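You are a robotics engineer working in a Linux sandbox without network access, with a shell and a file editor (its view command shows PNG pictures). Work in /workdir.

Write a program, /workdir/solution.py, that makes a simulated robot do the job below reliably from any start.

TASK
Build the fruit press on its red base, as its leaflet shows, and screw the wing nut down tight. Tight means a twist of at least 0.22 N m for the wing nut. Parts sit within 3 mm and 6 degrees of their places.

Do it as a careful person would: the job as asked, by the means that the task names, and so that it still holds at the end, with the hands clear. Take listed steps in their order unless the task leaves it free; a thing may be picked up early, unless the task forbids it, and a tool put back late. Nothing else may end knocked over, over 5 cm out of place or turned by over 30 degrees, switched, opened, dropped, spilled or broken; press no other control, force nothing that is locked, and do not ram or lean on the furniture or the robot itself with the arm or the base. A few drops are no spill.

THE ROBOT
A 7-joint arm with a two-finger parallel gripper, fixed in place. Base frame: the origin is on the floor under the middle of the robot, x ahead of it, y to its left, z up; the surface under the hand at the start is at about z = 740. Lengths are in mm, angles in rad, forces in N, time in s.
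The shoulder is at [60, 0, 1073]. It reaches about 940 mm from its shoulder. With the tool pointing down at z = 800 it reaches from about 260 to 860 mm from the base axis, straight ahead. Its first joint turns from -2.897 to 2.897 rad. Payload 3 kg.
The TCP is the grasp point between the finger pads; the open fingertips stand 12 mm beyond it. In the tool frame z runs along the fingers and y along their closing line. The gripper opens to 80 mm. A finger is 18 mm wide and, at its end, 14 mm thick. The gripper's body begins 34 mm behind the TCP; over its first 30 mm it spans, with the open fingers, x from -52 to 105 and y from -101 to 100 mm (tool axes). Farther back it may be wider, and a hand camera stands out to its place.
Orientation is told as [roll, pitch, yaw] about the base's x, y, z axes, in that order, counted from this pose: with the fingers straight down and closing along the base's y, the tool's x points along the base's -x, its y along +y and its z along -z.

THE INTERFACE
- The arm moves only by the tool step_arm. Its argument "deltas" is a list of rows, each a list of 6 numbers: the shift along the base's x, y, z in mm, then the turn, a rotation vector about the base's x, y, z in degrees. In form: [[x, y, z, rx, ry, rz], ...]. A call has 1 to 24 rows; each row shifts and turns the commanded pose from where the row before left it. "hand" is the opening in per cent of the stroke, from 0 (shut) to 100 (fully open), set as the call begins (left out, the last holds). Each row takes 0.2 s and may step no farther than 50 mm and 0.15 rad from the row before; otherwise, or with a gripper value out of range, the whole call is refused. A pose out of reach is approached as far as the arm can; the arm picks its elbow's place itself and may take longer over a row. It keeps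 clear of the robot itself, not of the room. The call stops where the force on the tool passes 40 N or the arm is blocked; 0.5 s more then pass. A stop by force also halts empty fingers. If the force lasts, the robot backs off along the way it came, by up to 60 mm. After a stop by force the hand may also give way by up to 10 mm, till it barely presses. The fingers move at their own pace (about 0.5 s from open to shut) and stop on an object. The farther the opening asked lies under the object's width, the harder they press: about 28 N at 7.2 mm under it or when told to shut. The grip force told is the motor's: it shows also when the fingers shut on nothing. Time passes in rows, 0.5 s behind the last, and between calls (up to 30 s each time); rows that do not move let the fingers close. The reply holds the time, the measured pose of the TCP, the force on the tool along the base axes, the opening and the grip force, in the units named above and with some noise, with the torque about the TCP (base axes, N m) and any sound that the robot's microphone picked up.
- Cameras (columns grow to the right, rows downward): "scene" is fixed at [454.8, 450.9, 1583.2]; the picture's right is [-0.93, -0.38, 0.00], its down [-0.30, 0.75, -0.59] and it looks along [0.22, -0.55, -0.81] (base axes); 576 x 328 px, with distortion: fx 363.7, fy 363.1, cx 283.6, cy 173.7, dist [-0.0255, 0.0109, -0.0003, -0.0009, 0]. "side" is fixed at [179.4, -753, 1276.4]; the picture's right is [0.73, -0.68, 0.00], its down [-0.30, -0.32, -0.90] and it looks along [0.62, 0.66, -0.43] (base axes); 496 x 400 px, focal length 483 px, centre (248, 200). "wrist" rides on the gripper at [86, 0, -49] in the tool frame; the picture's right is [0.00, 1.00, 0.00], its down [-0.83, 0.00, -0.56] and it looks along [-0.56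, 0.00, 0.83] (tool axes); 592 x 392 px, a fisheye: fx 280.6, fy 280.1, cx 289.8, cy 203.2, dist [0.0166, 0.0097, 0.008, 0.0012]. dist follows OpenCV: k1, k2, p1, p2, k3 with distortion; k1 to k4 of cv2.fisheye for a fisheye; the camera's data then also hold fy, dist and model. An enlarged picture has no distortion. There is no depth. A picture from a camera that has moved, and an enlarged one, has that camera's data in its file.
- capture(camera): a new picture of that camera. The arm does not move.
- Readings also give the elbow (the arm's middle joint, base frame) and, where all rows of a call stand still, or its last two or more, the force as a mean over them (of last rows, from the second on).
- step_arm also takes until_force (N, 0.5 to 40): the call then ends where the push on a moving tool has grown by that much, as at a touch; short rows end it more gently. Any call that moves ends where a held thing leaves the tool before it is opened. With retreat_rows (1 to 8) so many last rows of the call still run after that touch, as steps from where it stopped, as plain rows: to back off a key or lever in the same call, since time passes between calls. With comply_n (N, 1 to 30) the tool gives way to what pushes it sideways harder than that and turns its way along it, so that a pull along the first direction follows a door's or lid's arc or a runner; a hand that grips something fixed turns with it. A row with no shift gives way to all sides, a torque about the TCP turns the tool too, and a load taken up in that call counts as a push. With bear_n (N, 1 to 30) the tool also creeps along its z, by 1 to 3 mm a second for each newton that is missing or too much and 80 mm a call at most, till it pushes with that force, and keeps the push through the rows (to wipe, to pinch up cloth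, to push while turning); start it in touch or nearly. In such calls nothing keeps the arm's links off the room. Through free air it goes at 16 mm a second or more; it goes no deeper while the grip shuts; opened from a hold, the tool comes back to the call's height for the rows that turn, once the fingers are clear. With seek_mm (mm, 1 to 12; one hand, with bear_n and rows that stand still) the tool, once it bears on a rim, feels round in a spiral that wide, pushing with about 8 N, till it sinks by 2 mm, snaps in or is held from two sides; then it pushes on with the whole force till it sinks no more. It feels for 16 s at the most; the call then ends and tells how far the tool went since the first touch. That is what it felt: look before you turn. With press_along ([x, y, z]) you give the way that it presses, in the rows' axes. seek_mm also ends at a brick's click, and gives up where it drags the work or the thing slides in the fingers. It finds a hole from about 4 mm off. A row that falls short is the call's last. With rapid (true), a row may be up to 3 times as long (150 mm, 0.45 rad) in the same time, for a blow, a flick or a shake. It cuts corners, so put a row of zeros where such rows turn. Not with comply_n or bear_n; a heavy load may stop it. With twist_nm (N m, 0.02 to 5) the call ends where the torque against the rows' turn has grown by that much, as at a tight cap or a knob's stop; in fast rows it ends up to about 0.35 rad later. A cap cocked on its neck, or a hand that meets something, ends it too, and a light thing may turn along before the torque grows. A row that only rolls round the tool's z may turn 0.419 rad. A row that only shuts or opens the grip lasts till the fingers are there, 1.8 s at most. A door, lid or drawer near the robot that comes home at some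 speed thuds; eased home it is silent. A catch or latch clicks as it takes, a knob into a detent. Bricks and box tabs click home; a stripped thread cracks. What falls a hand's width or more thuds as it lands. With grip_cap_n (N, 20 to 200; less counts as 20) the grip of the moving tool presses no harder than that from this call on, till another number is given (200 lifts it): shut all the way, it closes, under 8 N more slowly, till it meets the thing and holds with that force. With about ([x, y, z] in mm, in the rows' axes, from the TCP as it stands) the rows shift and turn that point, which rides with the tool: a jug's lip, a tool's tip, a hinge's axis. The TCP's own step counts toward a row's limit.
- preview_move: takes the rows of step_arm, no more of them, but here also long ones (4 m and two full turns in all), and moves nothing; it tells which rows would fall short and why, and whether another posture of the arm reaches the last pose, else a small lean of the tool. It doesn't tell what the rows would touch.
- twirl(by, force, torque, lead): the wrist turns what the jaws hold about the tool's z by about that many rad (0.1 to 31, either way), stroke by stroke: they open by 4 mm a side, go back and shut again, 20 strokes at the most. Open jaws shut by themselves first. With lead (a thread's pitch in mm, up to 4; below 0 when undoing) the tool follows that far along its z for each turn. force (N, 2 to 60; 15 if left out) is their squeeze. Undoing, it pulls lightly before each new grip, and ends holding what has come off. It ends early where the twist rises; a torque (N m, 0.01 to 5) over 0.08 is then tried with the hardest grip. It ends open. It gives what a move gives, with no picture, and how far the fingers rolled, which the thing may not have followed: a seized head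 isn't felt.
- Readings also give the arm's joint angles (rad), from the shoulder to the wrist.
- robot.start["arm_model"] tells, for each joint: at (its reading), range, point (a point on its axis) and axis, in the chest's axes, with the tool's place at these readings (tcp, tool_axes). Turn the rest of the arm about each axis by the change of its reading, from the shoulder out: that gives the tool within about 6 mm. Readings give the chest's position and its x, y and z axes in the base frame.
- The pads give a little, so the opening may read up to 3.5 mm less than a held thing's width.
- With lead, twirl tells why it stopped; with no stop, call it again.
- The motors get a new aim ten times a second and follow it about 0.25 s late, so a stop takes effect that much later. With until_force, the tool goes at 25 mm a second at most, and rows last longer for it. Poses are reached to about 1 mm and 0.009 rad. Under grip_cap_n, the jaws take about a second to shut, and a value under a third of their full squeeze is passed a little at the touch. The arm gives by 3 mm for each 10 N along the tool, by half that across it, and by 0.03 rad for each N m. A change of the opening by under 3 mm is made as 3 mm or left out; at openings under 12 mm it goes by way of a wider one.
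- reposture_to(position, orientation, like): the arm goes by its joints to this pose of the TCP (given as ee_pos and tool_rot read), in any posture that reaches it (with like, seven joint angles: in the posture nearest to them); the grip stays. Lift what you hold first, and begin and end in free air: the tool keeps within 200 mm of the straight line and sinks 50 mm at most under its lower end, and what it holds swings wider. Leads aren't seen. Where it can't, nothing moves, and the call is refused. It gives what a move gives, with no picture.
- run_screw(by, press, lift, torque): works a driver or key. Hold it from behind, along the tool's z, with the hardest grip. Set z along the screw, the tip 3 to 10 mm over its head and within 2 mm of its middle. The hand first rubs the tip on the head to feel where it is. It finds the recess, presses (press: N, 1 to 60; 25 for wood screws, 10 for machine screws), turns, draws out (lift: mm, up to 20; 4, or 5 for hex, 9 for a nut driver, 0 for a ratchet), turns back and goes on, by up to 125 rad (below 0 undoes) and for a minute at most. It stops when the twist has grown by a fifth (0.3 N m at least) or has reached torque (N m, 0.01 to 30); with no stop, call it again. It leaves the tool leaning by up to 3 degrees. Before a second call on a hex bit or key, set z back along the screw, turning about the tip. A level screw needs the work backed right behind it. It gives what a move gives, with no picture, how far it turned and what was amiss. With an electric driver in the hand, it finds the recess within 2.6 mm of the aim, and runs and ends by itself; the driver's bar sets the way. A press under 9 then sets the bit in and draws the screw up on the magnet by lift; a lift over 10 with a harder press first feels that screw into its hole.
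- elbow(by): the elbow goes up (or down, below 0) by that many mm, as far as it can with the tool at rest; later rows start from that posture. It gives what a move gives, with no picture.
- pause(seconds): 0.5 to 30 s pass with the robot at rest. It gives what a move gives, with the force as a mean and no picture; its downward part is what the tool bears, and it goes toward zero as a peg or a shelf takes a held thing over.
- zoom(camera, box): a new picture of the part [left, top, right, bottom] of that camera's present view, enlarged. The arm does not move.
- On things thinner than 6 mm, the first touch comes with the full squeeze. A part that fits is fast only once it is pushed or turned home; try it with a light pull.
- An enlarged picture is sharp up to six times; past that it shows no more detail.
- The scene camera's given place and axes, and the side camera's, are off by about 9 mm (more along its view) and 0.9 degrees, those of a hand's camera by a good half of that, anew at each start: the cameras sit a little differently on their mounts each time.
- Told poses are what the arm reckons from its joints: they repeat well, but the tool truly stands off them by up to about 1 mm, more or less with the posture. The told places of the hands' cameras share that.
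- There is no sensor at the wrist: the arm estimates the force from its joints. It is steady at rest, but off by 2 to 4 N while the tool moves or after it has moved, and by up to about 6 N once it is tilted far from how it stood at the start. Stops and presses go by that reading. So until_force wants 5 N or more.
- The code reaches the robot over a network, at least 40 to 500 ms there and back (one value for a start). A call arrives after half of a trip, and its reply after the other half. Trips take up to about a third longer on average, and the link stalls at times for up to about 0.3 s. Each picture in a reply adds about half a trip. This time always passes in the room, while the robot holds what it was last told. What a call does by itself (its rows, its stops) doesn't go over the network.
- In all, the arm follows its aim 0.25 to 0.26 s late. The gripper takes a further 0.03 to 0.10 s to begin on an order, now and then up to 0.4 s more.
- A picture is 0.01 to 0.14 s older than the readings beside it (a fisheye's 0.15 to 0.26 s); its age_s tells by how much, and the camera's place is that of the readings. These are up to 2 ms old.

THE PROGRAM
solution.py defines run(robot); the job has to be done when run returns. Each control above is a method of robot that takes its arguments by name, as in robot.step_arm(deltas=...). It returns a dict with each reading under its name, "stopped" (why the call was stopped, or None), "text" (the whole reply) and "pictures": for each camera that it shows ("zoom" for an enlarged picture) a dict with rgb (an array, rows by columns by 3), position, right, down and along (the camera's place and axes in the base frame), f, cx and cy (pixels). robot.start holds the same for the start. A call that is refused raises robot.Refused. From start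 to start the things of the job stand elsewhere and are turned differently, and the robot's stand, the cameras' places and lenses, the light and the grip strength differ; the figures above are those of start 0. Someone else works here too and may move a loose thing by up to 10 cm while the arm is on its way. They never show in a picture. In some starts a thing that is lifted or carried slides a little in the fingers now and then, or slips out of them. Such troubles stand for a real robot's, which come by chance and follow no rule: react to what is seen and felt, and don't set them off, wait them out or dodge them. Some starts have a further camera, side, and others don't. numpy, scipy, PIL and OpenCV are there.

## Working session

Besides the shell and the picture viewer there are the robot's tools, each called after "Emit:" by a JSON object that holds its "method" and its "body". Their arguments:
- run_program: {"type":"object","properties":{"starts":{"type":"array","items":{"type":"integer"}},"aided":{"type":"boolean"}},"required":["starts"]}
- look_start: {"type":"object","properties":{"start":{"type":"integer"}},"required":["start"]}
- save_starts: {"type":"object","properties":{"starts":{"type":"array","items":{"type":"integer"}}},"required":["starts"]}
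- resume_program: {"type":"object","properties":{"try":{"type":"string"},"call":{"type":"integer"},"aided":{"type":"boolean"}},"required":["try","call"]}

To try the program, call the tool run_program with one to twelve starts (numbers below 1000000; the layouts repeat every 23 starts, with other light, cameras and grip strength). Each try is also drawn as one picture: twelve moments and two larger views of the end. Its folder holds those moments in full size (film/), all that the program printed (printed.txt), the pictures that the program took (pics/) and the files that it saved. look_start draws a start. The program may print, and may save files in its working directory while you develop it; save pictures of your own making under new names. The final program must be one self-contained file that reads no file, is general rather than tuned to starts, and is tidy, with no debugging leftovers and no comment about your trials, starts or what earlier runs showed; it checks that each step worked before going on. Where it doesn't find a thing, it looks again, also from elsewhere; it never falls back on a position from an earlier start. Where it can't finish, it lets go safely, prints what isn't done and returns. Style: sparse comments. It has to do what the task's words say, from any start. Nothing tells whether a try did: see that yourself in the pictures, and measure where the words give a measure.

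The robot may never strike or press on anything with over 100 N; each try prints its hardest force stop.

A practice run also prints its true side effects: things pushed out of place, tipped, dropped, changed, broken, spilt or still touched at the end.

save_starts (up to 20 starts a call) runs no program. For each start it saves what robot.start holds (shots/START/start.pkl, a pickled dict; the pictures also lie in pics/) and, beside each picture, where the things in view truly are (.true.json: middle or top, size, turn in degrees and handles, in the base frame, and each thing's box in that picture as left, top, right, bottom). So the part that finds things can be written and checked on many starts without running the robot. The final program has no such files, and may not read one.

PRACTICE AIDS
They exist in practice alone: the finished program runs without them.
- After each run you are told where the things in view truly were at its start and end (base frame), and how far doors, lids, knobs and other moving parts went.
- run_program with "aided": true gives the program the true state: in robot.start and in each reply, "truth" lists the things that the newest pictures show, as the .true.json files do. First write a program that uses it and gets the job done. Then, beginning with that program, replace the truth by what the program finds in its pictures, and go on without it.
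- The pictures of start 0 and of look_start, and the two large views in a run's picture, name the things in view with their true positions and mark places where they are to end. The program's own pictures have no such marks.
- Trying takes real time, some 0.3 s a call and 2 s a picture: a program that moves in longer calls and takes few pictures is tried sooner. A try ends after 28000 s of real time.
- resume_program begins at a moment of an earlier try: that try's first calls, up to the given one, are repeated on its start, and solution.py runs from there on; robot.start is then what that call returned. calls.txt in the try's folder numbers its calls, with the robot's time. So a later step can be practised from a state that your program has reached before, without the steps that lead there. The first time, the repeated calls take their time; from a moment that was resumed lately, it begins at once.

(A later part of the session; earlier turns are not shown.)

```bash
cd /workdir; cat src/a_head.py src/b_view.py src/c_parts.py
```

```text
"""Builds the fruit press on its base and screws the wing nut down tight.

Things are found by fitting their edges to enlarged pictures of the wrist camera.
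Lengths are in mm; the hand's orientation is (yaw, pitch, roll) with the yaw unwrapped.
"""
from dataclasses import dataclass
from functools import cached_property
from itertools import product

import cv2
import numpy as np
from scipy.optimize import least_squares
from scipy.spatial.transform import Rotation

UP = np.array([0., 0., 1.])
SHOULDER = np.array([60., 0., 1073.])
CAMERA_AT = np.array([86., 0., -49.])
CAMERA_AXES = np.array([[0, 1, 0], [-.8267, 0, -.5626], [-.5626, 0, .8267]]).T
YAW_RANGE = (-1.9, 3.3)
SIGHT = .39
CLEAR = 190.
LEAD = 1.75


class GiveUp(Exception):
    """The job can't be finished."""


class Missed(Exception):
    """A step failed and may be tried again."""


class Dropped(Missed):
    def __init__(self, where):
        super().__init__('it slipped out of the fingers')
        self.where = where


def turn(yaw, pitch=0., roll=0.):
    return Rotation.from_euler('xyz', [roll, pitch, yaw]).as_matrix()


def tool_axes(angles):
    return turn(*angles) * [-1, 1, -1]


def heading(angle):
    return np.array([np.cos(angle), np.sin(angle), 0.])


def azimuth(p):
    return np.arctan2(p[1] - SHOULDER[1], p[0] - SHOULDER[0])


def apart(a, b):
    return np.hypot(a[0] - b[0], a[1] - b[1])


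def level(p, z):
    return np.array([p[0], p[1], z])


def yaws_like(yaw, period, p):
    """The yaws, a whole number of periods from this one, that the wrist can take at p."""
    low, high = azimuth(p) + np.array(YAW_RANGE)
    return np.arange(low + (yaw - low) % period, high, period)


# ---------------------------------------------------------------- pictures
# A shape is an array of edge points, each row a place and a tangent.

def circle(radius, z, count=None):
    a = np.linspace(0, 2 * np.pi, count or int(16 + radius), endpoint=False)
    return np.c_[radius * np.cos(a), radius * np.sin(a), 0 * a + z, -np.sin(a), np.cos(a), 0 * a]


def line(a, b, count):
    a, b = np.array(a, float), np.array(b, float)
    return np.c_[np.linspace(a, b, count + 2)[1:-1], np.tile((b - a) / np.linalg.norm(b - a), (count, 1))]


def oblong(x, y, z, counts=(3, 5)):
    corners = np.array([[-x, -y, z], [x, -y, z], [x, y, z], [-x, y, z]])
    return np.vstack([line(corners[i - 1], corners[i], counts[1 - i % 2]) for i in range(4)])


def placed(shape, p, axes=np.eye(3)):
    return np.c_[shape[:, :3] @ axes.T + p, shape[:, 3:] @ axes.T]


def sample(image, pixels):
    return cv2.remap(image, pixels.astype(np.float32), None, cv2.INTER_LINEAR, borderMode=cv2.BORDER_REPLICATE)


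def grain(image, blur, noise):
    """The directions of an image's edges, as complex numbers of twice their angle."""
    image = cv2.GaussianBlur(image, (0, 0), blur)
    slope = cv2.Sobel(image, -1, 1, 0) / 8 + 1j * cv2.Sobel(image, -1, 0, 1) / 8
    return (-(slope ** 2).sum(2) / ((np.abs(slope) ** 2).sum(2) + noise)).astype(np.complex64)


class View:
    """An enlarged wrist picture; mount corrects the camera's place (mm) and turn (0.01 rad) on the hand."""

    def __init__(self, picture, tcp, opening, mount):
        self.rgb = picture['rgb'].astype(np.float32)
        self.soft = cv2.GaussianBlur(np.sqrt(self.rgb * 255), (0, 0), .8)
        self.f = picture['f']
        self.middle = np.array([picture['cx'], picture['cy']]) - .5
        self.told = Rotation.from_matrix(np.array([picture[k] for k in ('right', 'down', 'along')]).T).as_matrix()
        self.tcp, self.tool, self.opening = tcp, self.told @ CAMERA_AXES.T, opening
        self.remount(mount)

    def remount(self, mount):
        self.axes = self.told @ Rotation.from_rotvec(mount[3:] / 100).as_matrix()
        self.eye = self.tcp + self.tool @ (CAMERA_AT + mount[:3])

    def pixels(self, points):
        q = (points - self.eye) @ self.axes
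        return self.f * q[..., :2] / np.maximum(q[..., 2:], 1e-3) + self.middle

    def shows(self, points):
        """Which points lie in the picture and not behind the hand."""
        u = self.pixels(points)
        inside = ((u > 3) & (u < np.array(self.rgb.shape[1::-1]) - 4)).all(-1)
        eye, ends = (self.eye - self.tcp) @ self.tool, (points - self.tcp) @ self.tool
        x, y, z = np.moveaxis(eye + (ends - eye) * ((eye[0] - 9) / np.maximum(eye[0] - ends[..., :1], 1e-3)), -1, 0)
        beside = np.abs(y) - self.opening / 2
        return inside & ~((ends[..., 0] < 9) & ((z < -30) | (z < 14) & (beside > -2) & (beside < 24)))

    def colour(self, points):
        """The middling tint at the points, against the picture's grey: log(red / green), log(green / blue)."""
        everywhere, here = (-np.diff(np.log(rgb.reshape(-1, 3) + 4))
                            for rgb in (self.rgb[::6, ::6], sample(self.rgb, self.pixels(points)[None])))
        grey = np.vstack([everywhere[np.abs(everywhere).max(1) < .22], [0, 0]])
        return np.median(here, 0) - np.median(grey, 0)

    def edges(self, shape, reach):
        """For each edge point the likeliest picture edge within reach pixels, its normal, and whether there is one."""
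        u = self.pixels(shape[:, :3])
        along = self.pixels(shape[:, :3] + shape[:, 3:] * .05) - u
        along /= np.linalg.norm(along, axis=1, keepdims=True) + 1e-9
        normal = along[:, ::-1] * [1, -1]
        offsets = np.arange(-reach - 2, reach + 2.01, .5)
        across = u[:, None] + normal[:, None] * offsets[:, None]
        profile = np.mean([sample(self.soft, across + along[:, None] * k) for k in (-1.5, 0, 1.5)], 0)
        slope = np.linalg.norm(profile[:, 2:] - profile[:, :-2], axis=2)
        peak = (slope[:, 1:-1] >= slope[:, 2:]) & (slope[:, 1:-1] > slope[:, :-2])
        best = (peak * np.sqrt(slope[:, 1:-1]) * np.exp(-(offsets[2:-2] / reach) ** 2)).argmax(1)
        rows = np.arange(len(u))
        a, b, c = (slope[rows, best + i] for i in range(3))
        off = offsets[best + 2] + .25 * (a - c) / np.minimum(a - 2 * b + c, -1e-6)
        return u + normal * off[:, None], normal, peak[rows, best] & (b > 1.5) & self.shows(shape[:, :3])

    @cached_property
    def directions(self):
        field = grain(self.soft, 1.2, 3)
        return np.dstack([field.real, field.imag])

    def agreement(self, shapes):
        """For each of many shapes, how well the picture's edges run along it, up to 1."""
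        u = self.pixels(shapes[..., :3])
        along = (self.pixels(shapes[..., :3] + shapes[..., 3:] * .05) - u) @ [1, -1j]
        seen = sample(self.directions, u) @ [1, 1j]
        return (seen * along ** 2 / (np.abs(along) ** 2 + 1e-9)).real.mean(-1)

    def search(self, shape, centre, half, yaws, count):
        """The best places of an upright shape on the level of centre, as (score, place, yaw)."""
        cell = 1.5 if half > 60 else 1.
        margin, n = int(np.hypot(*shape[:, :2].T).max() / cell) + 2, int(half / cell)
        steps = np.arange(-n - margin, n + margin + 1) * cell
        grid = np.dstack(np.meshgrid(steps, steps) + (np.zeros((len(steps),) * 2),)) + centre
        grains = {z: grain(sample(self.soft, self.pixels(grid + UP * z)), .6, 20) * self.shows(grid + UP * z)
                  for z in np.unique(shape[:, 2])}
        scores = np.zeros((len(yaws), 2 * n + 1, 2 * n + 1), np.float32)
        for score, yaw in zip(scores, yaws):
            for x, y, z, tx, ty, _ in placed(shape, 0, turn(yaw)):
                i, j = margin + round(y / cell), margin + round(x / cell)
                window = grains[min(grains, key=lambda k: abs(k - z))][i:i + 2 * n + 1, j:j + 2 * n + 1]
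                score += (window * np.complex64((tx - 1j * ty) ** 2 / len(shape))).real
        best = scores.max(0)
        peaks = np.argwhere((best == cv2.dilate(best, np.ones((9, 9)))) & (best > .1))
        peaks = sorted(peaks, key=lambda at: -best[tuple(at)])[:count]
        return [(best[i, j], grid[i + margin, j + margin], yaws[scores[:, i, j].argmax()]) for i, j in peaks]


def fit(views, model, start, spread, reaches=(3, 1.5, 1, 1)):
    """Moves the numbers of model(numbers, view) till its edges lie on the pictures' edges; reaches are in mm.

    Returns the numbers and the share of the visible edge points that found their edge.
    """
    x = start = np.array(start, float)
    for reach in reaches:
        found, shown = [], 0
        for view in views:
            shape = model(x, view)
            scale = view.f / ((shape[:, :3].mean(0) - view.eye) @ view.axes[:, 2])
            found.append(view.edges(shape, np.clip(reach * scale, 2, 40)) + (np.clip(scale, 1.5, 4),))
            shown += view.shows(shape[:, :3]).sum()

        def misses(x):
            gaps = [((view.pixels(model(x, view)[:, :3]) - u) * normal).sum(1)[ok] / scale
                    for view, (u, normal, ok, scale) in zip(views, found)]
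            return np.concatenate(gaps)

        def costs(x, soft=max(.25, reach / 5)):
            gaps = misses(x) / soft
            return np.r_[np.sign(gaps) * np.sqrt(np.log1p(gaps ** 2)), (x - start) / spread]

        x = least_squares(costs, x, x_scale=spread, max_nfev=8).x
    return x, (np.abs(misses(x)) < .5).sum() / max(shown, len(shape) / 3)
# ---------------------------------------------------------------- the parts
# Heights count from a part's foot; seats, the spindle's tip and the pockets' rim from the table.

@dataclass(eq=False)
class Kind:
    name: str
    radius: float
    height: float
    shape: np.ndarray
    face: np.ndarray
    tints: tuple
    width: float = 0.
    grip_height: float = 0.
    seats: tuple = ()
    yaws: tuple = (0.,)
    least_score: float = .65

    def spot(self, view, centre, half, count=6):
        """The parts of this kind that the view shows standing round centre."""
        parts = []
        for score, p, yaw in view.search(self.shape, centre, half, self.yaws, count):
            tint = view.colour(placed(self.face, p, turn(yaw))[:, :3])
            if score > self.least_score and all(low < t < high for t, (low, high) in zip(tint, self.tints)):
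                x, _ = fit([view], lambda x, _: placed(self.shape, level(x, p[2]), turn(x[2])),
                           [p[0], p[1], yaw], [2, 2, .1], (2, 1, 1))
                parts.append(Part(self, level(x, p[2]), x[2], score))
        return parts


@dataclass(eq=False)
class Part:
    kind: Kind
    p: np.ndarray
    yaw: float = 0.
    score: float = 0.


def circles(*rings):
    return np.vstack([circle(*ring) for ring in rings])


RED, GREY, WOOD = ((.35, 4), (-.3, .8)), ((-.15, .12), (-.2, .15)), ((0, .6), (.1, 1.6))
TIP, RIM, POCKET_RADIUS, POCKET_STEP = 162., 44.2, 46., np.pi / 5
RACK_FLOOR, POCKET_FLOOR = 5.7, 29.5
STAVE_TOP = np.vstack([oblong(4, 10, 85, (2, 7))] + [line([-4, y, 50], [-4, y, 84], 8) for y in (-11, 11)])
STAVE_FRONT = np.vstack([line([-4, y, 0], [-4, y, 70], 14) for y in (-11, 11)]
                        + [line([x, -9, z], [x, 9, z], n) for x, z, n in ((-5, 1, 14), (-5, 84, 5), (-4, 85, 8), (4, 85, 12))])
RACK_PLACES = [np.array([x, y, RACK_FLOOR]) for x in (-23, 23) for y in range(-76, 77, 38)]
POCKETS = np.vstack([placed(oblong(6.6, 12.6, RIM, (2, 4)), POCKET_RADIUS * heading(a), turn(a))
                     for a in np.arange(10) * POCKET_STEP])
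SPOUT = np.vstack([line([77, 12 * s, 40], [100, 7.5 * s, 40], 8) for s in (-1, 1)])
WINGS = np.vstack([line([13 * s, y, 21], [28 * s, y, 21], 5) for s, y in product((-1, 1), (-3.7, 3.7))]
                  + [line([28 * s, -4, 21], [28 * s, 4, 21], 2) for s in (-1, 1)])

BASE = Kind('red base', 77, 45, np.vstack([POCKETS, circles((57, RIM), (36.9, RIM), (76, 40))]), circle(55, RIM), RED,
            yaws=np.arange(0, POCKET_STEP, .07), least_score=.55)
RACK = Kind('rack', 100, 20, np.vstack([placed(oblong(5, 10.5, 85, (1, 3)), p) for p in RACK_PLACES]
                                       + [oblong(46, 95, 20, (14, 20))]), oblong(40, 85, 20), WOOD,
            yaws=np.arange(0, np.pi, .05), least_score=.4)
STAVE = Kind('stave', 12, 85, STAVE_FRONT, oblong(2, 8, 85), WOOD, 22)
HOOP = Kind('top hoop', 56.5, 13, circles((55.8, 13), (37.1, 13)), circle(46, 13), RED, 20, 17, (107,))
PLATE = Kind('pressing plate', 35.5, 26, circles((35, 12), (14.1, 26), (7.4, 26)), circle(27, 12),
             ((.08, .6), (.03, .55)), 30, 26, (46,))
STRAINER = Kind('strainer', 34, 16, circles((34, 2.5), (10.3, 16), (6.9, 16)), circle(25, 2.5), GREY, 22, 18, (30,))
BLOCK = Kind('pressing block', 24, 24, circles((22.7, 24), (8.5, 24)), circle(16, 24),
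             ((-.05, .35), (-.03, .65)), 48, 19, (72, 96), least_score=.8)
COLLAR = Kind('thrust collar', 15, 9, circles((14.4, 9), (7.5, 9)), circle(11, 9), ((-.1, .5), (.45, 4)), 30, 14, (120,))
NUT = Kind('wing nut', 29, 22, np.vstack([circles((11.6, 22), (6.7, 22)), WINGS]), circle(9, 22),
           ((-.3, .3), (-.3, .3)), 25, 17, (129,), np.arange(0, np.pi, .13), .5)
LOOSE = HOOP, PLATE, STRAINER, BLOCK, COLLAR, NUT


@dataclass
class Hold:
    """A part in the hand: upright at this pitch, its foot then at offset (ahead, left, up) from the TCP."""
    kind: Kind
    offset: np.ndarray
    pitch: float

    def tcp(self, foot, yaw):
        return foot - turn(yaw) @ self.offset

    def measured(self, view):
        """The hold as the view shows it after any slide or swing between the pads, and the share of edges that agree."""
        hand, start = view.tool * [-1, 1, -1], np.r_[self.offset, self.pitch]

        def model(x, _):
            axes = hand @ turn(0, -x[3])
            return placed(self.kind.shape, view.tcp + axes @ x[:3], axes)

        def odds(x):
            return -np.sum(np.log1p(((x - start) / [1.5, 9, 5, .1]) ** 2), -1) / 40

        slides = np.array(list(product(np.arange(-4, 4.1), [0], np.arange(-12, 2.5, .6), [0])))
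        guesses = []
        for swing in np.arange(-.4, .4, .7 / max(self.kind.height, self.kind.radius)):
            xs = start + slides + [0, 0, 0, swing]
            moves = slides[:, None, :3] @ (hand @ turn(0, -xs[0, 3])).T
            scores = view.agreement(model(start + [0, 0, 0, swing], view) + np.dstack([moves, 0 * moves])) + odds(xs)
            guesses.append((scores.max(), xs[scores.argmax()]))
        guesses = [start] + [x for _, x in sorted(guesses, key=lambda guess: -guess[0])[:3]]
        x, share = max((fit([view], model, x, [1, .5, 1.5, .03], (1.2, .8, .8)) for x in guesses),
                       key=lambda result: result[1] + odds(result[0]))
        return Hold(self.kind, x[:3], x[3]), share
```

```bash
cd /workdir; cat src/d_arm.py src/e_bench.py
```

```text
# ---------------------------------------------------------------- the arm

class Arm:
    """p and angles are measured; aim is the commanded pose, round which they scatter from call to call."""

    def __init__(self, robot):
        self.robot = robot
        self.mount = np.zeros(6)
        self.read(robot.start)
        self.aim = np.r_[self.p, self.angles]
        picture = robot.capture(camera='wrist')['pictures']['wrist']
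        self.lens = picture['f'], np.array([picture['cx'], picture['cy']]), picture['rgb'].shape[1::-1]

    def read(self, reply):
        self.reply = reply
        self.p = np.array(reply['ee_pos'], float)
        self.opening = reply['opening']
        roll, pitch, yaw = reply['tool_rot']
        near = azimuth(self.p) - reply['joint angles'][6]
        self.angles = np.array([near + (yaw - near + np.pi) % (2 * np.pi) - np.pi, pitch, roll])

    def go(self, p, angles=None, opening=None, pace=45., twist=.14, rows=1, **options):
        """Moves straight to the pose, by at most pace mm and twist rad a row; tells whether it got there."""
        goal = np.r_[p, self.aim[3:] if angles is None else angles]
        way = goal - self.aim
        count = max(rows, int(max(np.linalg.norm(way[:3]) / pace, (abs(way[3]) + np.hypot(*way[4:])) / twist)) + 1)
        poses = np.linspace(self.aim, goal, count + 1)
        if opening is not None:
            options['hand'] = float(np.clip(opening / .8, 0, 100))
        for i in range(0, count, 24):
            piece = poses[i:i + 25]
            deltas = [np.r_[b[:3] - a[:3], Rotation.from_matrix(turn(*b[3:]) @ turn(*a[3:]).T).as_rotvec(degrees=True)].tolist()
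                      for a, b in zip(piece, piece[1:])]
            self.read(self.robot.step_arm(deltas=deltas, **options))
            note(self, deltas, options)  #dbg
            off = np.r_[self.p, self.angles] - piece[-1]
            arrived = not self.reply['stopped'] and 'short by' not in self.reply['text']
            self.aim = piece[-1] + off * (.2 if arrived and 'bear_n' not in options else 1)
            if 'left the tool' in self.reply['text']:
                raise Dropped(self.p)
            if not arrived:
                return False
        return True

    def shift(self, way, **options):
        return self.go(self.aim[:3] + way, **options)

    def rise(self, z, **options):
        return self.p[2] > z - 1 or self.go(level(self.aim, z), **options)

    def feel_in(self, top, depth, enough, asides):
        """Lowers the TCP from top by depth; where it touches before it has sunk enough, tries again a little aside."""
        for aside in asides:
            start = top + turn(self.aim[3]) @ np.r_[aside, 0]
            self.go(start)
            if self.go(start - UP * depth, pace=3, until_force=7) or self.p[2] < top[2] - enough:
                return True
            dbg('touched %.1f of %.1f' % (top[2] - self.p[2], depth), np.array(aside))  #dbg
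            self.go(start)
        return False

    def grip(self, opening):
        self.shift(0, opening=opening, rows=2)

    def view(self, target, radius):
        """An enlarged wrist picture of the ball of that radius round target."""
        self.shift(0)
        f, middle, size = self.lens
        axes = tool_axes(self.angles)
        q = (target - self.p - axes @ CAMERA_AT) @ axes @ CAMERA_AXES
        side = np.hypot(q[0], q[1]) + 1e-9
        half = np.clip(f * np.arctan(radius / np.linalg.norm(q)), 50, 170)
        centre = np.clip(middle + f * np.arctan2(side, q[2]) * q[:2] / side, half, np.array(size) - half)
        reply = self.robot.zoom(camera='wrist', box=np.r_[centre - half, centre + half].round(2).tolist())
        keep(self, reply, target, radius)  #dbg
        return View(reply['pictures']['zoom'], self.p, self.opening, self.mount)


def in_reach(p, angles):
    along = tool_axes(angles)[:, 2]
    flange = p - 207 * along
    back = SHOULDER - flange
    back -= (back @ along) * along
    return 250 < np.linalg.norm(flange + 88 * back / np.linalg.norm(back) - SHOULDER) < 706 and apart(p, SHOULDER) > 230


def reachable(p, angles):
    return in_reach(p, angles) and YAW_RANGE[0] - .03 <= angles[0] - azimuth(p) <= YAW_RANGE[1] + .03


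def slab(xs, ys, zs, spacing=6.):
    return np.array(list(product(*(np.linspace(a, b, int(np.ceil(abs(b - a) / spacing)) + 1) for a, b in (xs, ys, zs)))))


BODY = np.vstack([slab((-19, 19), (-101, 101), (-34, -34)), slab((-32, 32), (-101, 101), (-52, -52)),
                  slab((-53, -30), (-14, 14), (-46.5, -46.5)), slab((75, 107), (-25, 25), (-44, -44)),
                  slab((32, 75), (-25, 25), (-58, -58)), slab((-53, 107), (-25, 25), (-85, -85), 12),
                  slab((-35, 35), (-101, 101), (-100, -100), 14)])
FINGER = np.vstack([slab((-9, 9), (0, thickness), (z, z), 4.5)
                    for z, thickness in ((12, 14), (2, 15.5), (-7.5, 18), (-16, 22), (-25, 25), (-33, 28))])


def hand_points(p, angles, opening):
    finger = FINGER + [0, opening / 2, 0]
    return np.vstack([BODY, finger, finger * [1, -1, 1]]) @ tool_axes(angles).T + p


def dip(pitch):
    """How far the lowest corner of the fingertips hangs under the TCP."""
    return 12 * np.cos(pitch) + 9 * abs(np.sin(pitch))
# ---------------------------------------------------------------- the bench: what lies where, and safe ways over it

class Bench:
    def __init__(self, arm):
        self.arm = arm
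        self.table = 740.
        self.base = self.rack = None
        self.loose, self.racked = [], []
        self.wanted = {kind: len(kind.seats) for kind in LOOSE}
        self.fixed = []

    def on_base(self, height):
        return self.base.p + UP * height

    def pocket(self, k):
        """The middle of a pocket's floor and the direction in which it lies from the spindle."""
        angle = self.base.yaw + k * POCKET_STEP
        return self.on_base(POCKET_FLOOR) + POCKET_RADIUS * heading(angle), angle

    def posts(self, skip=()):
        """Everything known to stand on the table, as upright cylinders: x, y, radius, top."""
        posts = list(self.fixed)
        for part in self.loose + self.racked:
            if part not in skip:
                posts += posts_of(part)
        return np.array(posts).reshape(-1, 4)

    def room(self, p, angles, opening, posts):
        """The gap between the hand and the posts or the leaflet, which leans behind the base."""
        if self.base is None:
            return np.inf
        points = hand_points(p, angles, opening)
        x, y, z = (points - self.base.p).T
        gap = np.maximum(np.minimum(165 + .55 * z, 205) - x, z - 290).min()
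        posts = posts[(np.hypot(*(posts[:, :2] - p[:2]).T) < posts[:, 2] + 170) & (posts[:, 3] > points[:, 2].min() - 30)]
        beside = np.hypot(points[:, :1] - posts[:, 0], points[:, 1:2] - posts[:, 1]) - posts[:, 2]
        above = points[:, 2:] - posts[:, 3]
        return np.where((beside > 0) & (above > 0), np.hypot(beside, above), np.maximum(beside, above)).min(initial=gap)

    def lowest(self, p, angles, opening):
        """The lowest TCP height, over p or at it, that leaves the hand free."""
        posts, z = self.posts(), p[2]
        while self.room(level(p, z), angles, opening, posts) < 1.2 and z < self.table + TIP + 20:
            z += .5
        return z

    def aloft(self, p, angles, height):
        """A place high over p, drawn back till the hand can turn there."""
        q = level(p, max(p[2], self.table + height))
        if self.base is not None and q[2] < self.table + 320:
            q[0] = min(q[0], self.base.p[0] + 85)
        while apart(q, SHOULDER) > 450 and not in_reach(q, angles):
            q -= 8 * heading(azimuth(q))
        return q

    def travel(self, p, angles, hang=0., opening=None):
        """Goes to the pose, straight if that way is free, else over the top; hang is how far a held part hangs down."""
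        arm, angles, posts = self.arm, np.asarray(angles, float), self.posts()
        n = int(max(np.linalg.norm(p - arm.p) / 20, np.abs(angles - arm.angles).max() / .15)) + 2
        way = zip(np.linspace(arm.p, p, n), np.linspace(arm.angles, angles, n))
        width = max(arm.opening, opening or 0)
        if hang or not all(reachable(*pose) and self.room(*pose, width, posts) > 12 for pose in way):
            height = TIP + 22 + max(hang, 20)
            arm.rise(self.table + CLEAR)
            for stop in (arm.p, arm.angles), (p, angles):
                arm.go(self.aloft(*stop, height), stop[1], opening=opening)
            if apart(arm.p, p) > 5 and p[2] < arm.p[2] - 5:
                arm.go(level(p, max(p[2], self.table + CLEAR)), angles)
        if not arm.go(p, angles, opening=opening):
            raise Missed('the hand did not get where it was sent')

    def look(self, target, radius, distance, yaw=None, lean=.2):
        """A view of target from that distance, as near to that yaw and lean from the upright as the arm can."""
        yaw = azimuth(target) if yaw is None else yaw
        posts = self.posts()
        options = product(np.arange(-8, 9) * .4, lean + np.arange(-2, 6) * .1)
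        for swing, slant in sorted(options, key=lambda o: abs(o[0]) + 4 * abs(o[1] - lean)):
            angles = yaw + swing, SIGHT - slant, 0.
            p = target + distance * turn(angles[0], -slant) @ UP - tool_axes(angles) @ CAMERA_AT
            if reachable(p, angles) and self.room(p, angles, 80, posts) > 15:
                self.travel(p, angles, opening=80)
                return self.arm.view(target, radius)
        raise Missed('no place to look from')

    def find_base(self):
        for x, y in product((640, 420, 800), (-100, 230, -430, 560)):
            target = np.array([x, y, self.table])
            for base in BASE.spot(self.look(target, 230, 440), target, 240, 1):
                if self.calibrate(base):
                    return
        raise GiveUp('the red base was not found')

    def calibrate(self, base):
        """Fits the base's place and the camera's mount together to views from all round."""
        self.base, self.fixed = base, [(*base.p[:2], 15, self.table + TIP + 10)]
        views, pixels = [], []
        for distance, swing, lean in ((300, 0, .2), (230, -1.5, .5), (230, 0, .65), (380, 1.2, .35), (230, 1.5, .05), (240, 2.8, .35)):
            view = self.look(self.on_base(RIM), 85, distance, azimuth(base.p) + swing, lean)
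            sightings = [seen for z in range(-20, 21, 5) for seen in BASE.spot(view, base.p + UP * z, 28, 1)]
            if sightings:
                seen = max(sightings, key=lambda seen: seen.score)
                yaw = base.yaw + (seen.yaw - base.yaw + POCKET_STEP / 2) % POCKET_STEP - POCKET_STEP / 2
                x, share = fit([view], lambda x, _: placed(BASE.shape, x[:3], turn(x[3])), [*seen.p, yaw], [5, 5, 10, .1])
                dbg('base', x, round(seen.score, 2), round(share, 2))  #dbg
                if share > .6:
                    views.append(view)
                    pixels.append(view.pixels(placed(BASE.shape, x[:3], turn(x[3]))[:, :3]))
        if len(views) < 4:
            self.base, self.fixed = None, []
            return False

        def model(x, view):
            view.remount(x[4:])
            return placed(BASE.shape, x[:3], turn(x[3]))

        def misses(x):
            return np.concatenate([view.pixels(model(x, view)[:, :3]) - u for view, u in zip(views, pixels)]).ravel()

        x = least_squares(misses, np.r_[base.p, base.yaw, np.zeros(6)], loss='soft_l1').x
        x, share = fit(views, model, x, [5, 5, 5, .1, 5, 5, 5, 1, 1, 1], (1.5, 1, 1))
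        dbg('calibrated', x, share)  #dbg
        self.base, self.arm.mount, self.table = Part(BASE, x[:3], x[3]), x[4:], x[2]
        for view in views:
            view.remount(x[4:])
        spout = max(x[3] + np.arange(10) * POCKET_STEP, key=lambda yaw: sum(
            fit([view], lambda d, _: placed(SPOUT, x[:3], turn(yaw + d[0])), [0], [.005], (1.5,))[1] for view in views))
        dbg('spout', spout)  #dbg
        self.fixed = [(*(x[:3] + out * heading(spout + side))[:2], radius, self.table + top) for out, side, radius, top in (
            (0, 0, 5.5, TIP), (0, 0, 77, RIM), (82, 0, 12, 40), (93, 0, 9, 40), (80, np.pi / 2, 13, 12), (80, -np.pi / 2, 13, 12))]
        return True

    def take_stock(self, sightings):
        """Keeps the best of the sightings that can be the parts still wanted; older knowledge fills the gaps."""
        kept = []
        for parts in sightings, self.loose:
            for part in sorted(parts, key=lambda part: (LOOSE.index(part.kind), -part.score)):
                x, y, _ = part.p - self.base.p
                if (x < 170 and abs(y) < 545 and np.hypot(x, y) > 55
                        and sum(other.kind is part.kind for other in kept) < self.wanted[part.kind]
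                        and all(apart(part.p, other.p) > .6 * (part.kind.radius + other.kind.radius) for other in kept)):
                    kept.append(part)
        self.loose = kept
        dbg('stock', [(p.kind.name.split()[-1], p.p[:2].round(1).tolist(), round(float(p.score), 2)) for p in kept])  #dbg

    def sightings(self, view, centre, half):
        return [part for kind in LOOSE if self.wanted[kind] for part in kind.spot(view, centre, half)]

    def look_round(self, p):
        centre = level(p, self.table)
        self.take_stock(self.sightings(self.look(centre, 160, 380, self.arm.angles[0]), centre, 170))

    def survey(self, attempt=0):
        """Looks over the whole work area, from other places at each attempt."""
        sightings, racks = [], []
        aside, swing = ((0, 0), (90, .9), (-90, -.9))[attempt % 3]
        columns = np.array([-360, -120, 120, 360]) + aside
        for x, y in [(30, y) for y in columns] + [(-200 - abs(aside), y) for y in columns[::-1]]:
            centre = self.base.p + [x, y, 0]
            centre[0] = max(centre[0], 330)
            view = self.look(centre, 210, 420, azimuth(centre) + swing)
            sightings += self.sightings(view, centre, 220)
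            if self.rack is None:
                racks += RACK.spot(view, centre, 220)
        self.take_stock(sightings)
        for rack in sorted(racks, key=lambda rack: -rack.score)[:3]:
            if self.rack is None:
                self.measure_rack(rack)

    def measure_rack(self, guess):
        view = self.look(guess.p + UP * 55, 125, 350)
        for rack in RACK.spot(view, guess.p, 90, 1):
            dbg('rack', rack.p, rack.yaw, rack.score)  #dbg
            if rack.score > .5:
                self.rack, yaw = rack, (rack.yaw - azimuth(rack.p) + np.pi / 2) % np.pi - np.pi / 2 + azimuth(rack.p)
                self.racked = [Part(STAVE, rack.p + turn(yaw) @ place, yaw) for place in RACK_PLACES]
                self.fixed += [(*stave.p[:2], 27, self.table + RACK.height) for stave in self.racked]

    def locate(self, kind):
        for attempt in range(1, 5):
            parts = [part for part in self.loose if part.kind is kind]
            if parts:
                return parts[0]
            if attempt < 4:
                self.survey(attempt)
        raise GiveUp(f'the {kind.name} was not found')


def posts_of(part):
    top, kind = part.p[2] + part.kind.height, part.kind
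    if kind is STAVE:
        spots = [(0, y, 5) for y in (-6, 0, 6)]
    elif kind is NUT:
        spots = [(0, 0, 12.5)] + [(x, 0, 5) for x in (-24, -16, 16, 24)]
    elif kind is HOOP:
        spots = [(*point[:2], 10) for point in circle(46.5, 0, 30)]
    else:
        spots = [(0, 0, kind.radius)]
    return [(*(part.p + turn(part.yaw) @ [x, y, 0])[:2], radius, top) for x, y, radius in spots]
```

```bash
cd /workdir; cat src/f_job.py src/z_dbg.py
```

```text
# ---------------------------------------------------------------- the job

PITCHES = 0., -.1, .1, -.2, .2, -.3, .3, -.4, .4, -.5
ROUND_ABOUT = [(0, 0)] + [tuple(r * heading(a)[:2]) for r in (1.6, 3.2) for a in np.arange(6) * 1.05 + r]


class Press:
    def __init__(self, robot):
        self.arm = Arm(robot)
        self.bench = Bench(self.arm)
        self.filled = []

    def build(self):
        self.to_do = [('find the parts', self.find_parts), ('strainer', lambda: self.fit_ring(STRAINER))]
        self.to_do += [(f'stave {n + 1}', self.fit_stave) for n in range(10)]
        self.to_do += [(kind.name, lambda kind=kind: self.fit_ring(kind)) for kind in (PLATE, HOOP, BLOCK, BLOCK, COLLAR, NUT)]
        self.to_do += [('tighten the wing nut', self.tighten)]
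        while self.to_do:
            name, step = self.to_do[0]
            for _ in range(6):
                try:
                    step()
                    break
                except Missed as why:
                    print(f'{name}: {why}; trying again')
                    self.arm.rise(self.bench.table + CLEAR)
                    if isinstance(why, Dropped):
                        self.bench.look_round(why.where)
            else:
                raise GiveUp(f'{name} failed again and again')
            self.to_do.pop(0)

    def find_parts(self):
        bench = self.bench
        self.arm.rise(bench.table + 330)
        if bench.base is None:
            bench.find_base()
        for attempt in range(3):
            bench.survey(attempt)
            if bench.rack is not None:
                return
        raise GiveUp('the rack of staves was not found')

    # ------------------------------------------------------------ in the hand

    def holds(self, kind):
        return -3.5 < self.arm.opening - kind.width < 2

    def inspect(self, hold):
        """Measures how the part now sits in the fingers."""
        arm, kind = self.arm, hold.kind
        if not self.holds(kind):
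            raise Dropped(arm.p)
        middle = arm.p + turn(arm.angles[0]) @ (hold.offset * [1, 1, .45])
        seen, share = hold.measured(arm.view(middle, max(kind.radius + 15, kind.height * .7)))
        dbg('held', kind.name, seen.offset - hold.offset, '%.1f deg %.2f' % (57.3 * (seen.pitch - hold.pitch), share))  #dbg
        return seen if share > .5 else hold

    def insert(self, hold, yaw, mouth, seat, hover, enough):
        """Lowers the held part through mouth, as near to its seat as the hand gets, and lets go."""
        arm, bench = self.arm, self.bench
        bench.travel(hold.tcp(mouth + UP * hover, yaw), (yaw, hold.pitch, 0), hang=-hold.offset[2])
        for asides in ROUND_ABOUT[:1], ROUND_ABOUT[:7], ROUND_ABOUT:
            hold = self.inspect(hold)
            angles, top = (yaw, hold.pitch, 0), hold.tcp(mouth + UP * 4, yaw)
            arm.go(top + UP * (hover - 4), angles)
            arm.go(top + UP * 6)
            depth = top[2] - bench.lowest(hold.tcp(seat, yaw), angles, hold.kind.width + 4.5)
            if arm.feel_in(top, depth, min(4 + enough, depth - 1), asides):
                dbg('release', arm.p, '%.1f of %.1f' % (top[2] - 4 - arm.p[2], depth - 4))  #dbg
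                if not self.holds(hold.kind):
                    raise Dropped(arm.p)
                arm.grip(arm.opening + 4.5)
                arm.shift(UP * 16, pace=8)
                return
            arm.go(top + UP * (hover - 4))
        raise GiveUp(f'the {hold.kind.name} does not go into its place')

    # ------------------------------------------------------------ parts that go over the spindle

    def plan_grip(self, part):
        """The TCP's place, the hand's angles and the opening that take the part with the most room."""
        bench, kind = self.bench, part.kind
        posts, options = bench.posts(skip=[part]), []
        yaws = yaws_like(part.yaw, np.pi, part.p) if kind is NUT else yaws_like(azimuth(part.p), np.pi / 12, part.p)
        for yaw, pitch, aside in product(yaws, PITCHES, (-46.5, 46.5) if kind is HOOP else (0,)):
            p, angles = part.p + turn(yaw) @ [0, aside, kind.grip_height + dip(pitch) - 12], (yaw, pitch, 0.)
            if reachable(p, angles) and reachable(level(p, bench.table + CLEAR), angles):
                outward = np.abs(hand_points(p, angles, 0)[:, 1] - bench.base.p[1]).max()
                for play in (16, 8):
                    room = bench.room(p, angles, kind.width + play, posts)
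                    cost = (14 * abs(pitch) + .4 * abs(yaw - azimuth(p)) - min(room, 9) - play / 8
                            + max(outward - 480, 0) / 15 + 20 * (room < 2))
                    options.append((cost, room, p, angles, kind.width + play))
        if not options:
            raise GiveUp(f'the {kind.name} is out of reach')
        dbg('grip', kind.name, *(np.round(v, 2) for v in min(options, key=lambda option: option[0])))  #dbg
        return min(options, key=lambda option: option[0])[2:]

    def fetch(self, kind):
        arm, bench = self.arm, self.bench
        part = bench.locate(kind)
        p, angles, opening = self.plan_grip(part)
        bench.travel(p + UP * 30, angles, opening=opening)
        view = arm.view(part.p + UP * kind.height / 2, kind.radius + 12)
        x, share = fit([view], lambda x, _: placed(kind.shape, level(x, bench.table), turn(x[2])),
                       [*part.p[:2], part.yaw], [3, 3, .1])
        dbg('last look', x - [*part.p[:2], part.yaw], round(share, 2))  #dbg
        bench.loose.remove(part)
        foot = level(x, bench.table)
        p = p + foot - part.p
        if share > .45:
            arm.go(level(p, arm.aim[2] - 6))
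            if arm.go(p, pace=5, until_force=7):
                arm.grip(0)
                if self.holds(kind):
                    hold = Hold(kind, (foot - arm.p) @ turn(arm.angles[0]), arm.angles[1])
                    hold.offset[1] = round(hold.offset[1] / 46.5) * 46.5
                    self.lift(Part(kind, foot))
                    return hold
                arm.grip(opening)
        arm.rise(bench.table + 100)
        bench.look_round(part.p)
        raise Missed('it could not be taken where it was last seen')

    def lift(self, part):
        """Lifts the gripped part, drawing it out from under the base's rim or spout first."""
        self.arm.shift(UP * 3)
        for x, y, radius, top in self.bench.fixed[1:4]:
            overlap = radius + part.kind.radius + 2 - apart(part.p, (x, y))
            if overlap > 0:
                way = overlap * level(part.p - [x, y, 0], 0) / apart(part.p, (x, y))
                dbg('drawn out', way)  #dbg
                self.arm.shift(way, pace=5)
                part.p = part.p + way
        self.arm.shift(UP * 40, pace=14)

    def fit_ring(self, kind):
        arm, bench = self.arm, self.bench
        seat = kind.seats[-bench.wanted[kind]]
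        hold = self.fetch(kind)
        mouth = bench.on_base(POCKET_FLOOR + STAVE.height if kind is HOOP else TIP)
        hover, enough = (60, -4) if kind is HOOP else (14, 10)
        self.insert(hold, self.spindle_yaw(hold), mouth, bench.on_base(seat + .5), hover, enough)
        arm.rise(bench.table + CLEAR)
        bench.wanted[kind] -= 1
        if kind is HOOP:
            bench.fixed += posts_of(Part(HOOP, bench.on_base(seat)))
        if kind is not NUT:
            self.check_seat(kind, seat)

    def spindle_yaw(self, hold):
        bench = self.bench
        for swing in sorted(np.arange(-6, 11) * .3, key=abs):
            yaw = azimuth(bench.base.p) + swing
            if all(reachable(hold.tcp(bench.on_base(TIP + 45), yaw), (yaw, hold.pitch + more, 0)) for more in (-.05, .05)):
                return yaw
        raise GiveUp('the spindle is out of reach')

    def check_seat(self, kind, seat):
        bench = self.bench
        foot = bench.on_base(seat)
        view = bench.look(foot + UP * kind.height, kind.radius + 15, TIP + 130 - seat, self.arm.angles[0], .3)
        x, share = fit([view], lambda x, _: placed(kind.shape, x), foot, [.1, .1, 4], (2, 1, 1))
        dbg('seat', kind.name, x - foot, round(share, 2), view.colour(placed(kind.face, x)[:, :3]))  #dbg

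    # ------------------------------------------------------------ staves

    def plan_stave(self):
        """The next stave and pocket, with the hand's angles at both. Every other pocket is filled first."""
        bench, options = self.bench, []
        free = [k for k in range(10) if k not in self.filled]
        lone = [k for k in free if not self.filled or (k - self.filled[0]) % 2 == 0]
        depth = 14 if lone else 9
        for stave in bench.racked:
            mates = [other for other in bench.racked if other is not stave and apart(other.p, stave.p) < 42]
            if len(mates) > 1:
                continue
            posts = bench.posts(skip=bench.racked)
            for yaw, pitch in product(yaws_like(stave.yaw, np.pi, stave.p), PITCHES[:7]):
                p, angles = stave.p + UP * (STAVE.height + 12 * np.cos(pitch) - depth), (yaw, pitch, 0.)
                if not (reachable(p, angles) and reachable(level(p, bench.table + CLEAR), angles)):
                    continue
                room = bench.room(p, angles, 26, posts)
                hold = Hold(STAVE, stave.p - p, pitch)
                for k in lone or free:
                    floor, outward = bench.pocket(k)
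                    for turned in yaws_like(outward, np.pi, floor):
                        if reachable(hold.tcp(floor + UP * 60, turned), (turned, pitch, 0)):
                            inward = np.cos(turned - outward) > 0
                            cost = (10 * abs(pitch) + 3 * inward + 40 * max(pitch * (-1 if inward else 1), 0) - min(room, 6)
                                    + 30 * (room < 2) + .5 * abs(yaw - azimuth(p)) + apart(p, SHOULDER) / 100)
                            options.append((cost, room, stave, mates, angles, hold, k, turned))
        if not options:
            raise GiveUp('no stave is within reach')
        best = min(options, key=lambda option: option[0])
        dbg('stave', best[2].p, np.round(best[4], 2), 'room %.1f' % best[1], 'pocket', best[6], round(best[7], 2))  #dbg
        return best[2:]

    def fit_stave(self):
        arm, bench = self.arm, self.bench
        stave, mates, angles, hold, k, yaw = self.plan_stave()
        floor, _ = bench.pocket(k)
        try:
            self.take_stave(stave, mates, angles, hold)
            self.insert(hold, yaw, level(floor, bench.table + RIM), floor + UP * 2, 70, 2.5)
        except Dropped:
            bench.racked.append(stave)
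            raise
        arm.rise(bench.table + CLEAR)
        view = arm.view(floor + UP * 75, 30)
        x, share = fit([view], lambda x, _: placed(STAVE_TOP, x[:3], turn(x[3])), [*floor, yaw], [2, 2, 2, .05])
        dbg('stands', (x[:3] - floor) @ turn(yaw), round(share, 2))  #dbg
        self.filled.append(k)
        bench.fixed += posts_of(Part(STAVE, floor, yaw))

    def take_stave(self, stave, mates, angles, hold):
        """Takes a stave by its narrow sides; the gap to the next one is only 2 mm wider than a finger."""
        arm, bench, yaw = self.arm, self.bench, angles[0]
        depth = STAVE.height + hold.offset[2] + dip(hold.pitch)
        bench.travel(hold.tcp(stave.p + UP * 38, yaw), angles, opening=26)
        view = arm.view(stave.p + UP * 72, 32)
        x, share = max((fit([view], lambda x, _: placed(STAVE_TOP, level(x, stave.p[2]), turn(x[2])),
                            [*(stave.p + turn(yaw) @ [0, aside, 0])[:2], yaw], [2, 2, .03]) for aside in (0, -1.5, 1.5)),
                       key=lambda result: result[1])
        dbg('last look', (level(x, stave.p[2]) - stave.p) @ turn(yaw), round(share, 2))  #dbg
        if share < .5:
            raise Missed('the stave is not where it was seen')
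        stave.p = level(x, stave.p[2])
        away = -np.sign((mates[0].p - stave.p) @ turn(yaw)[:, 1]) if mates else 0
        asides = [(0, away * (arm.opening / 2 - 11.85) + more) for more in (0, .8, -.8, 1.6, -1.6)]
        if not arm.feel_in(hold.tcp(stave.p + UP * (depth + 4), yaw), depth + 4, depth + 1, asides):
            raise Missed('the fingers do not go down beside the stave')
        arm.grip(0)
        if not self.holds(STAVE):
            arm.grip(26)
            raise Missed('the fingers shut on no stave')
        hold.offset = (stave.p - arm.p) @ turn(yaw) * [1, 0, 1]
        bench.racked.remove(stave)
        arm.shift(UP * 24, pace=8)

    # ------------------------------------------------------------ the wing nut

    def see_nut(self, height):
        """The nut's foot height over the table and its wings' direction."""
        arm, bench = self.arm, self.bench
        foot = bench.on_base(height)
        view = arm.view(foot + UP * 16, 40)
        x, share = max((fit([view], lambda x, _: placed(NUT.shape, level(foot, x[0]), turn(x[1])), [foot[2], yaw], [3, .2], (2, 1, 1))
                        for yaw in arm.angles[0] + np.arange(-4, 4) * np.pi / 8), key=lambda result: result[1])
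        dbg('nut', x[0] - bench.table, x[1] - arm.angles[0], round(share, 2))  #dbg
        return x[0] - bench.table, x[1]

    def tighten(self):
        arm, bench = self.arm, self.bench
        height, least = 140., azimuth(bench.base.p) + YAW_RANGE[0] + .2
        bench.travel(bench.on_base(CLEAR + 5), (arm.angles[0], 0, 0), opening=72)
        for stroke in range(24):
            arm.go(bench.on_base(height + 50))
            height, wings = self.see_nut(height)
            yaw = yaws_like(wings, np.pi, bench.base.p)[-1]
            grip = bench.on_base(height + 16)
            arm.go(level(grip, arm.p[2]), (yaw, 0, 0))
            arm.go(grip, (yaw, 0, 0))
            arm.grip(0)
            sweep = min(np.pi, yaw - least)
            options = dict(bear_n=5) if height > 139 else dict(twist_nm=.45)
            done = not arm.go(grip - UP * LEAD * sweep / (2 * np.pi), (yaw - sweep, 0, 0),
                              twist=.1 if height < NUT.seats[0] + 1.8 else .25, **options)
            arm.shift(0, rows=3)
            dbg('stroke', arm.p, round(yaw - arm.angles[0], 2), arm.reply['wrist_torque'], arm.reply['contact_force'], done)  #dbg
            if done and abs(arm.reply['wrist_torque'][2]) > .4:
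                arm.grip(72)
                arm.rise(bench.table + CLEAR)
                self.see_nut(height)
                return
            arm.grip(72)
            height -= LEAD * sweep / (2 * np.pi)
        raise GiveUp('the wing nut does not come tight')


def run(robot):
    press = Press(robot)
    try:
        press.build()
        print('The press is built and its wing nut is tight.')
    except GiveUp as why:
        print(f'Stopped: {why}. Not done: ' + ', '.join(name for name, _ in press.to_do))
    press.arm.rise(press.bench.table + 260)
import pickle as _pickle, os as _os
np.set_printoptions(precision=2, suppress=True, linewidth=220)
_LOG = []
_KNOWN = ('clock','ee_pos','tool_rot','contact_force','wrist_torque','opening','finger_force','joint angles','elbow','chest position','chest axes',"joints allow a turn about the tool's z of",'mean force','truth','stops so far')
def note(arm, rows, options):
    r = arm.reply
    extra = [l[:90] for l in r['text'].split('\n') if l.split(':')[0] not in _KNOWN]
    with open('moves.txt', 'a') as f:
        print('%.1f' % r['clock'], len(rows), np.sum(rows, 0).round(1), options, '->', arm.p, arm.angles, 'F', r['contact_force'], r['wrist_torque'], 'op', r['opening'], 'elb', r['elbow'], extra or '', file=f)
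    if any('heard' in l or 'limit' in l or 'short' in l or 'blocked' in l for l in extra): dbg('  ! %.1f' % r['clock'], arm.p, extra)
def keep(arm, reply, target, radius):
    pic = {k: v for k, v in reply['pictures']['zoom'].items() if k != 'rgb'}
    _LOG.append(dict(pic=pic, tcp=arm.p, angles=arm.angles, opening=arm.opening, mount=arm.mount, target=target, radius=radius, truth=reply.get('truth'), clock=arm.reply['clock']))
    _pickle.dump(_LOG, open('views.pkl', 'wb'))
def dbg(*a):
    with open('log.txt', 'a') as f: print('[%d %.0f]' % (len(_LOG) - 1, _LOG[-1]['clock'] if _LOG else 0), *a, file=f)
```

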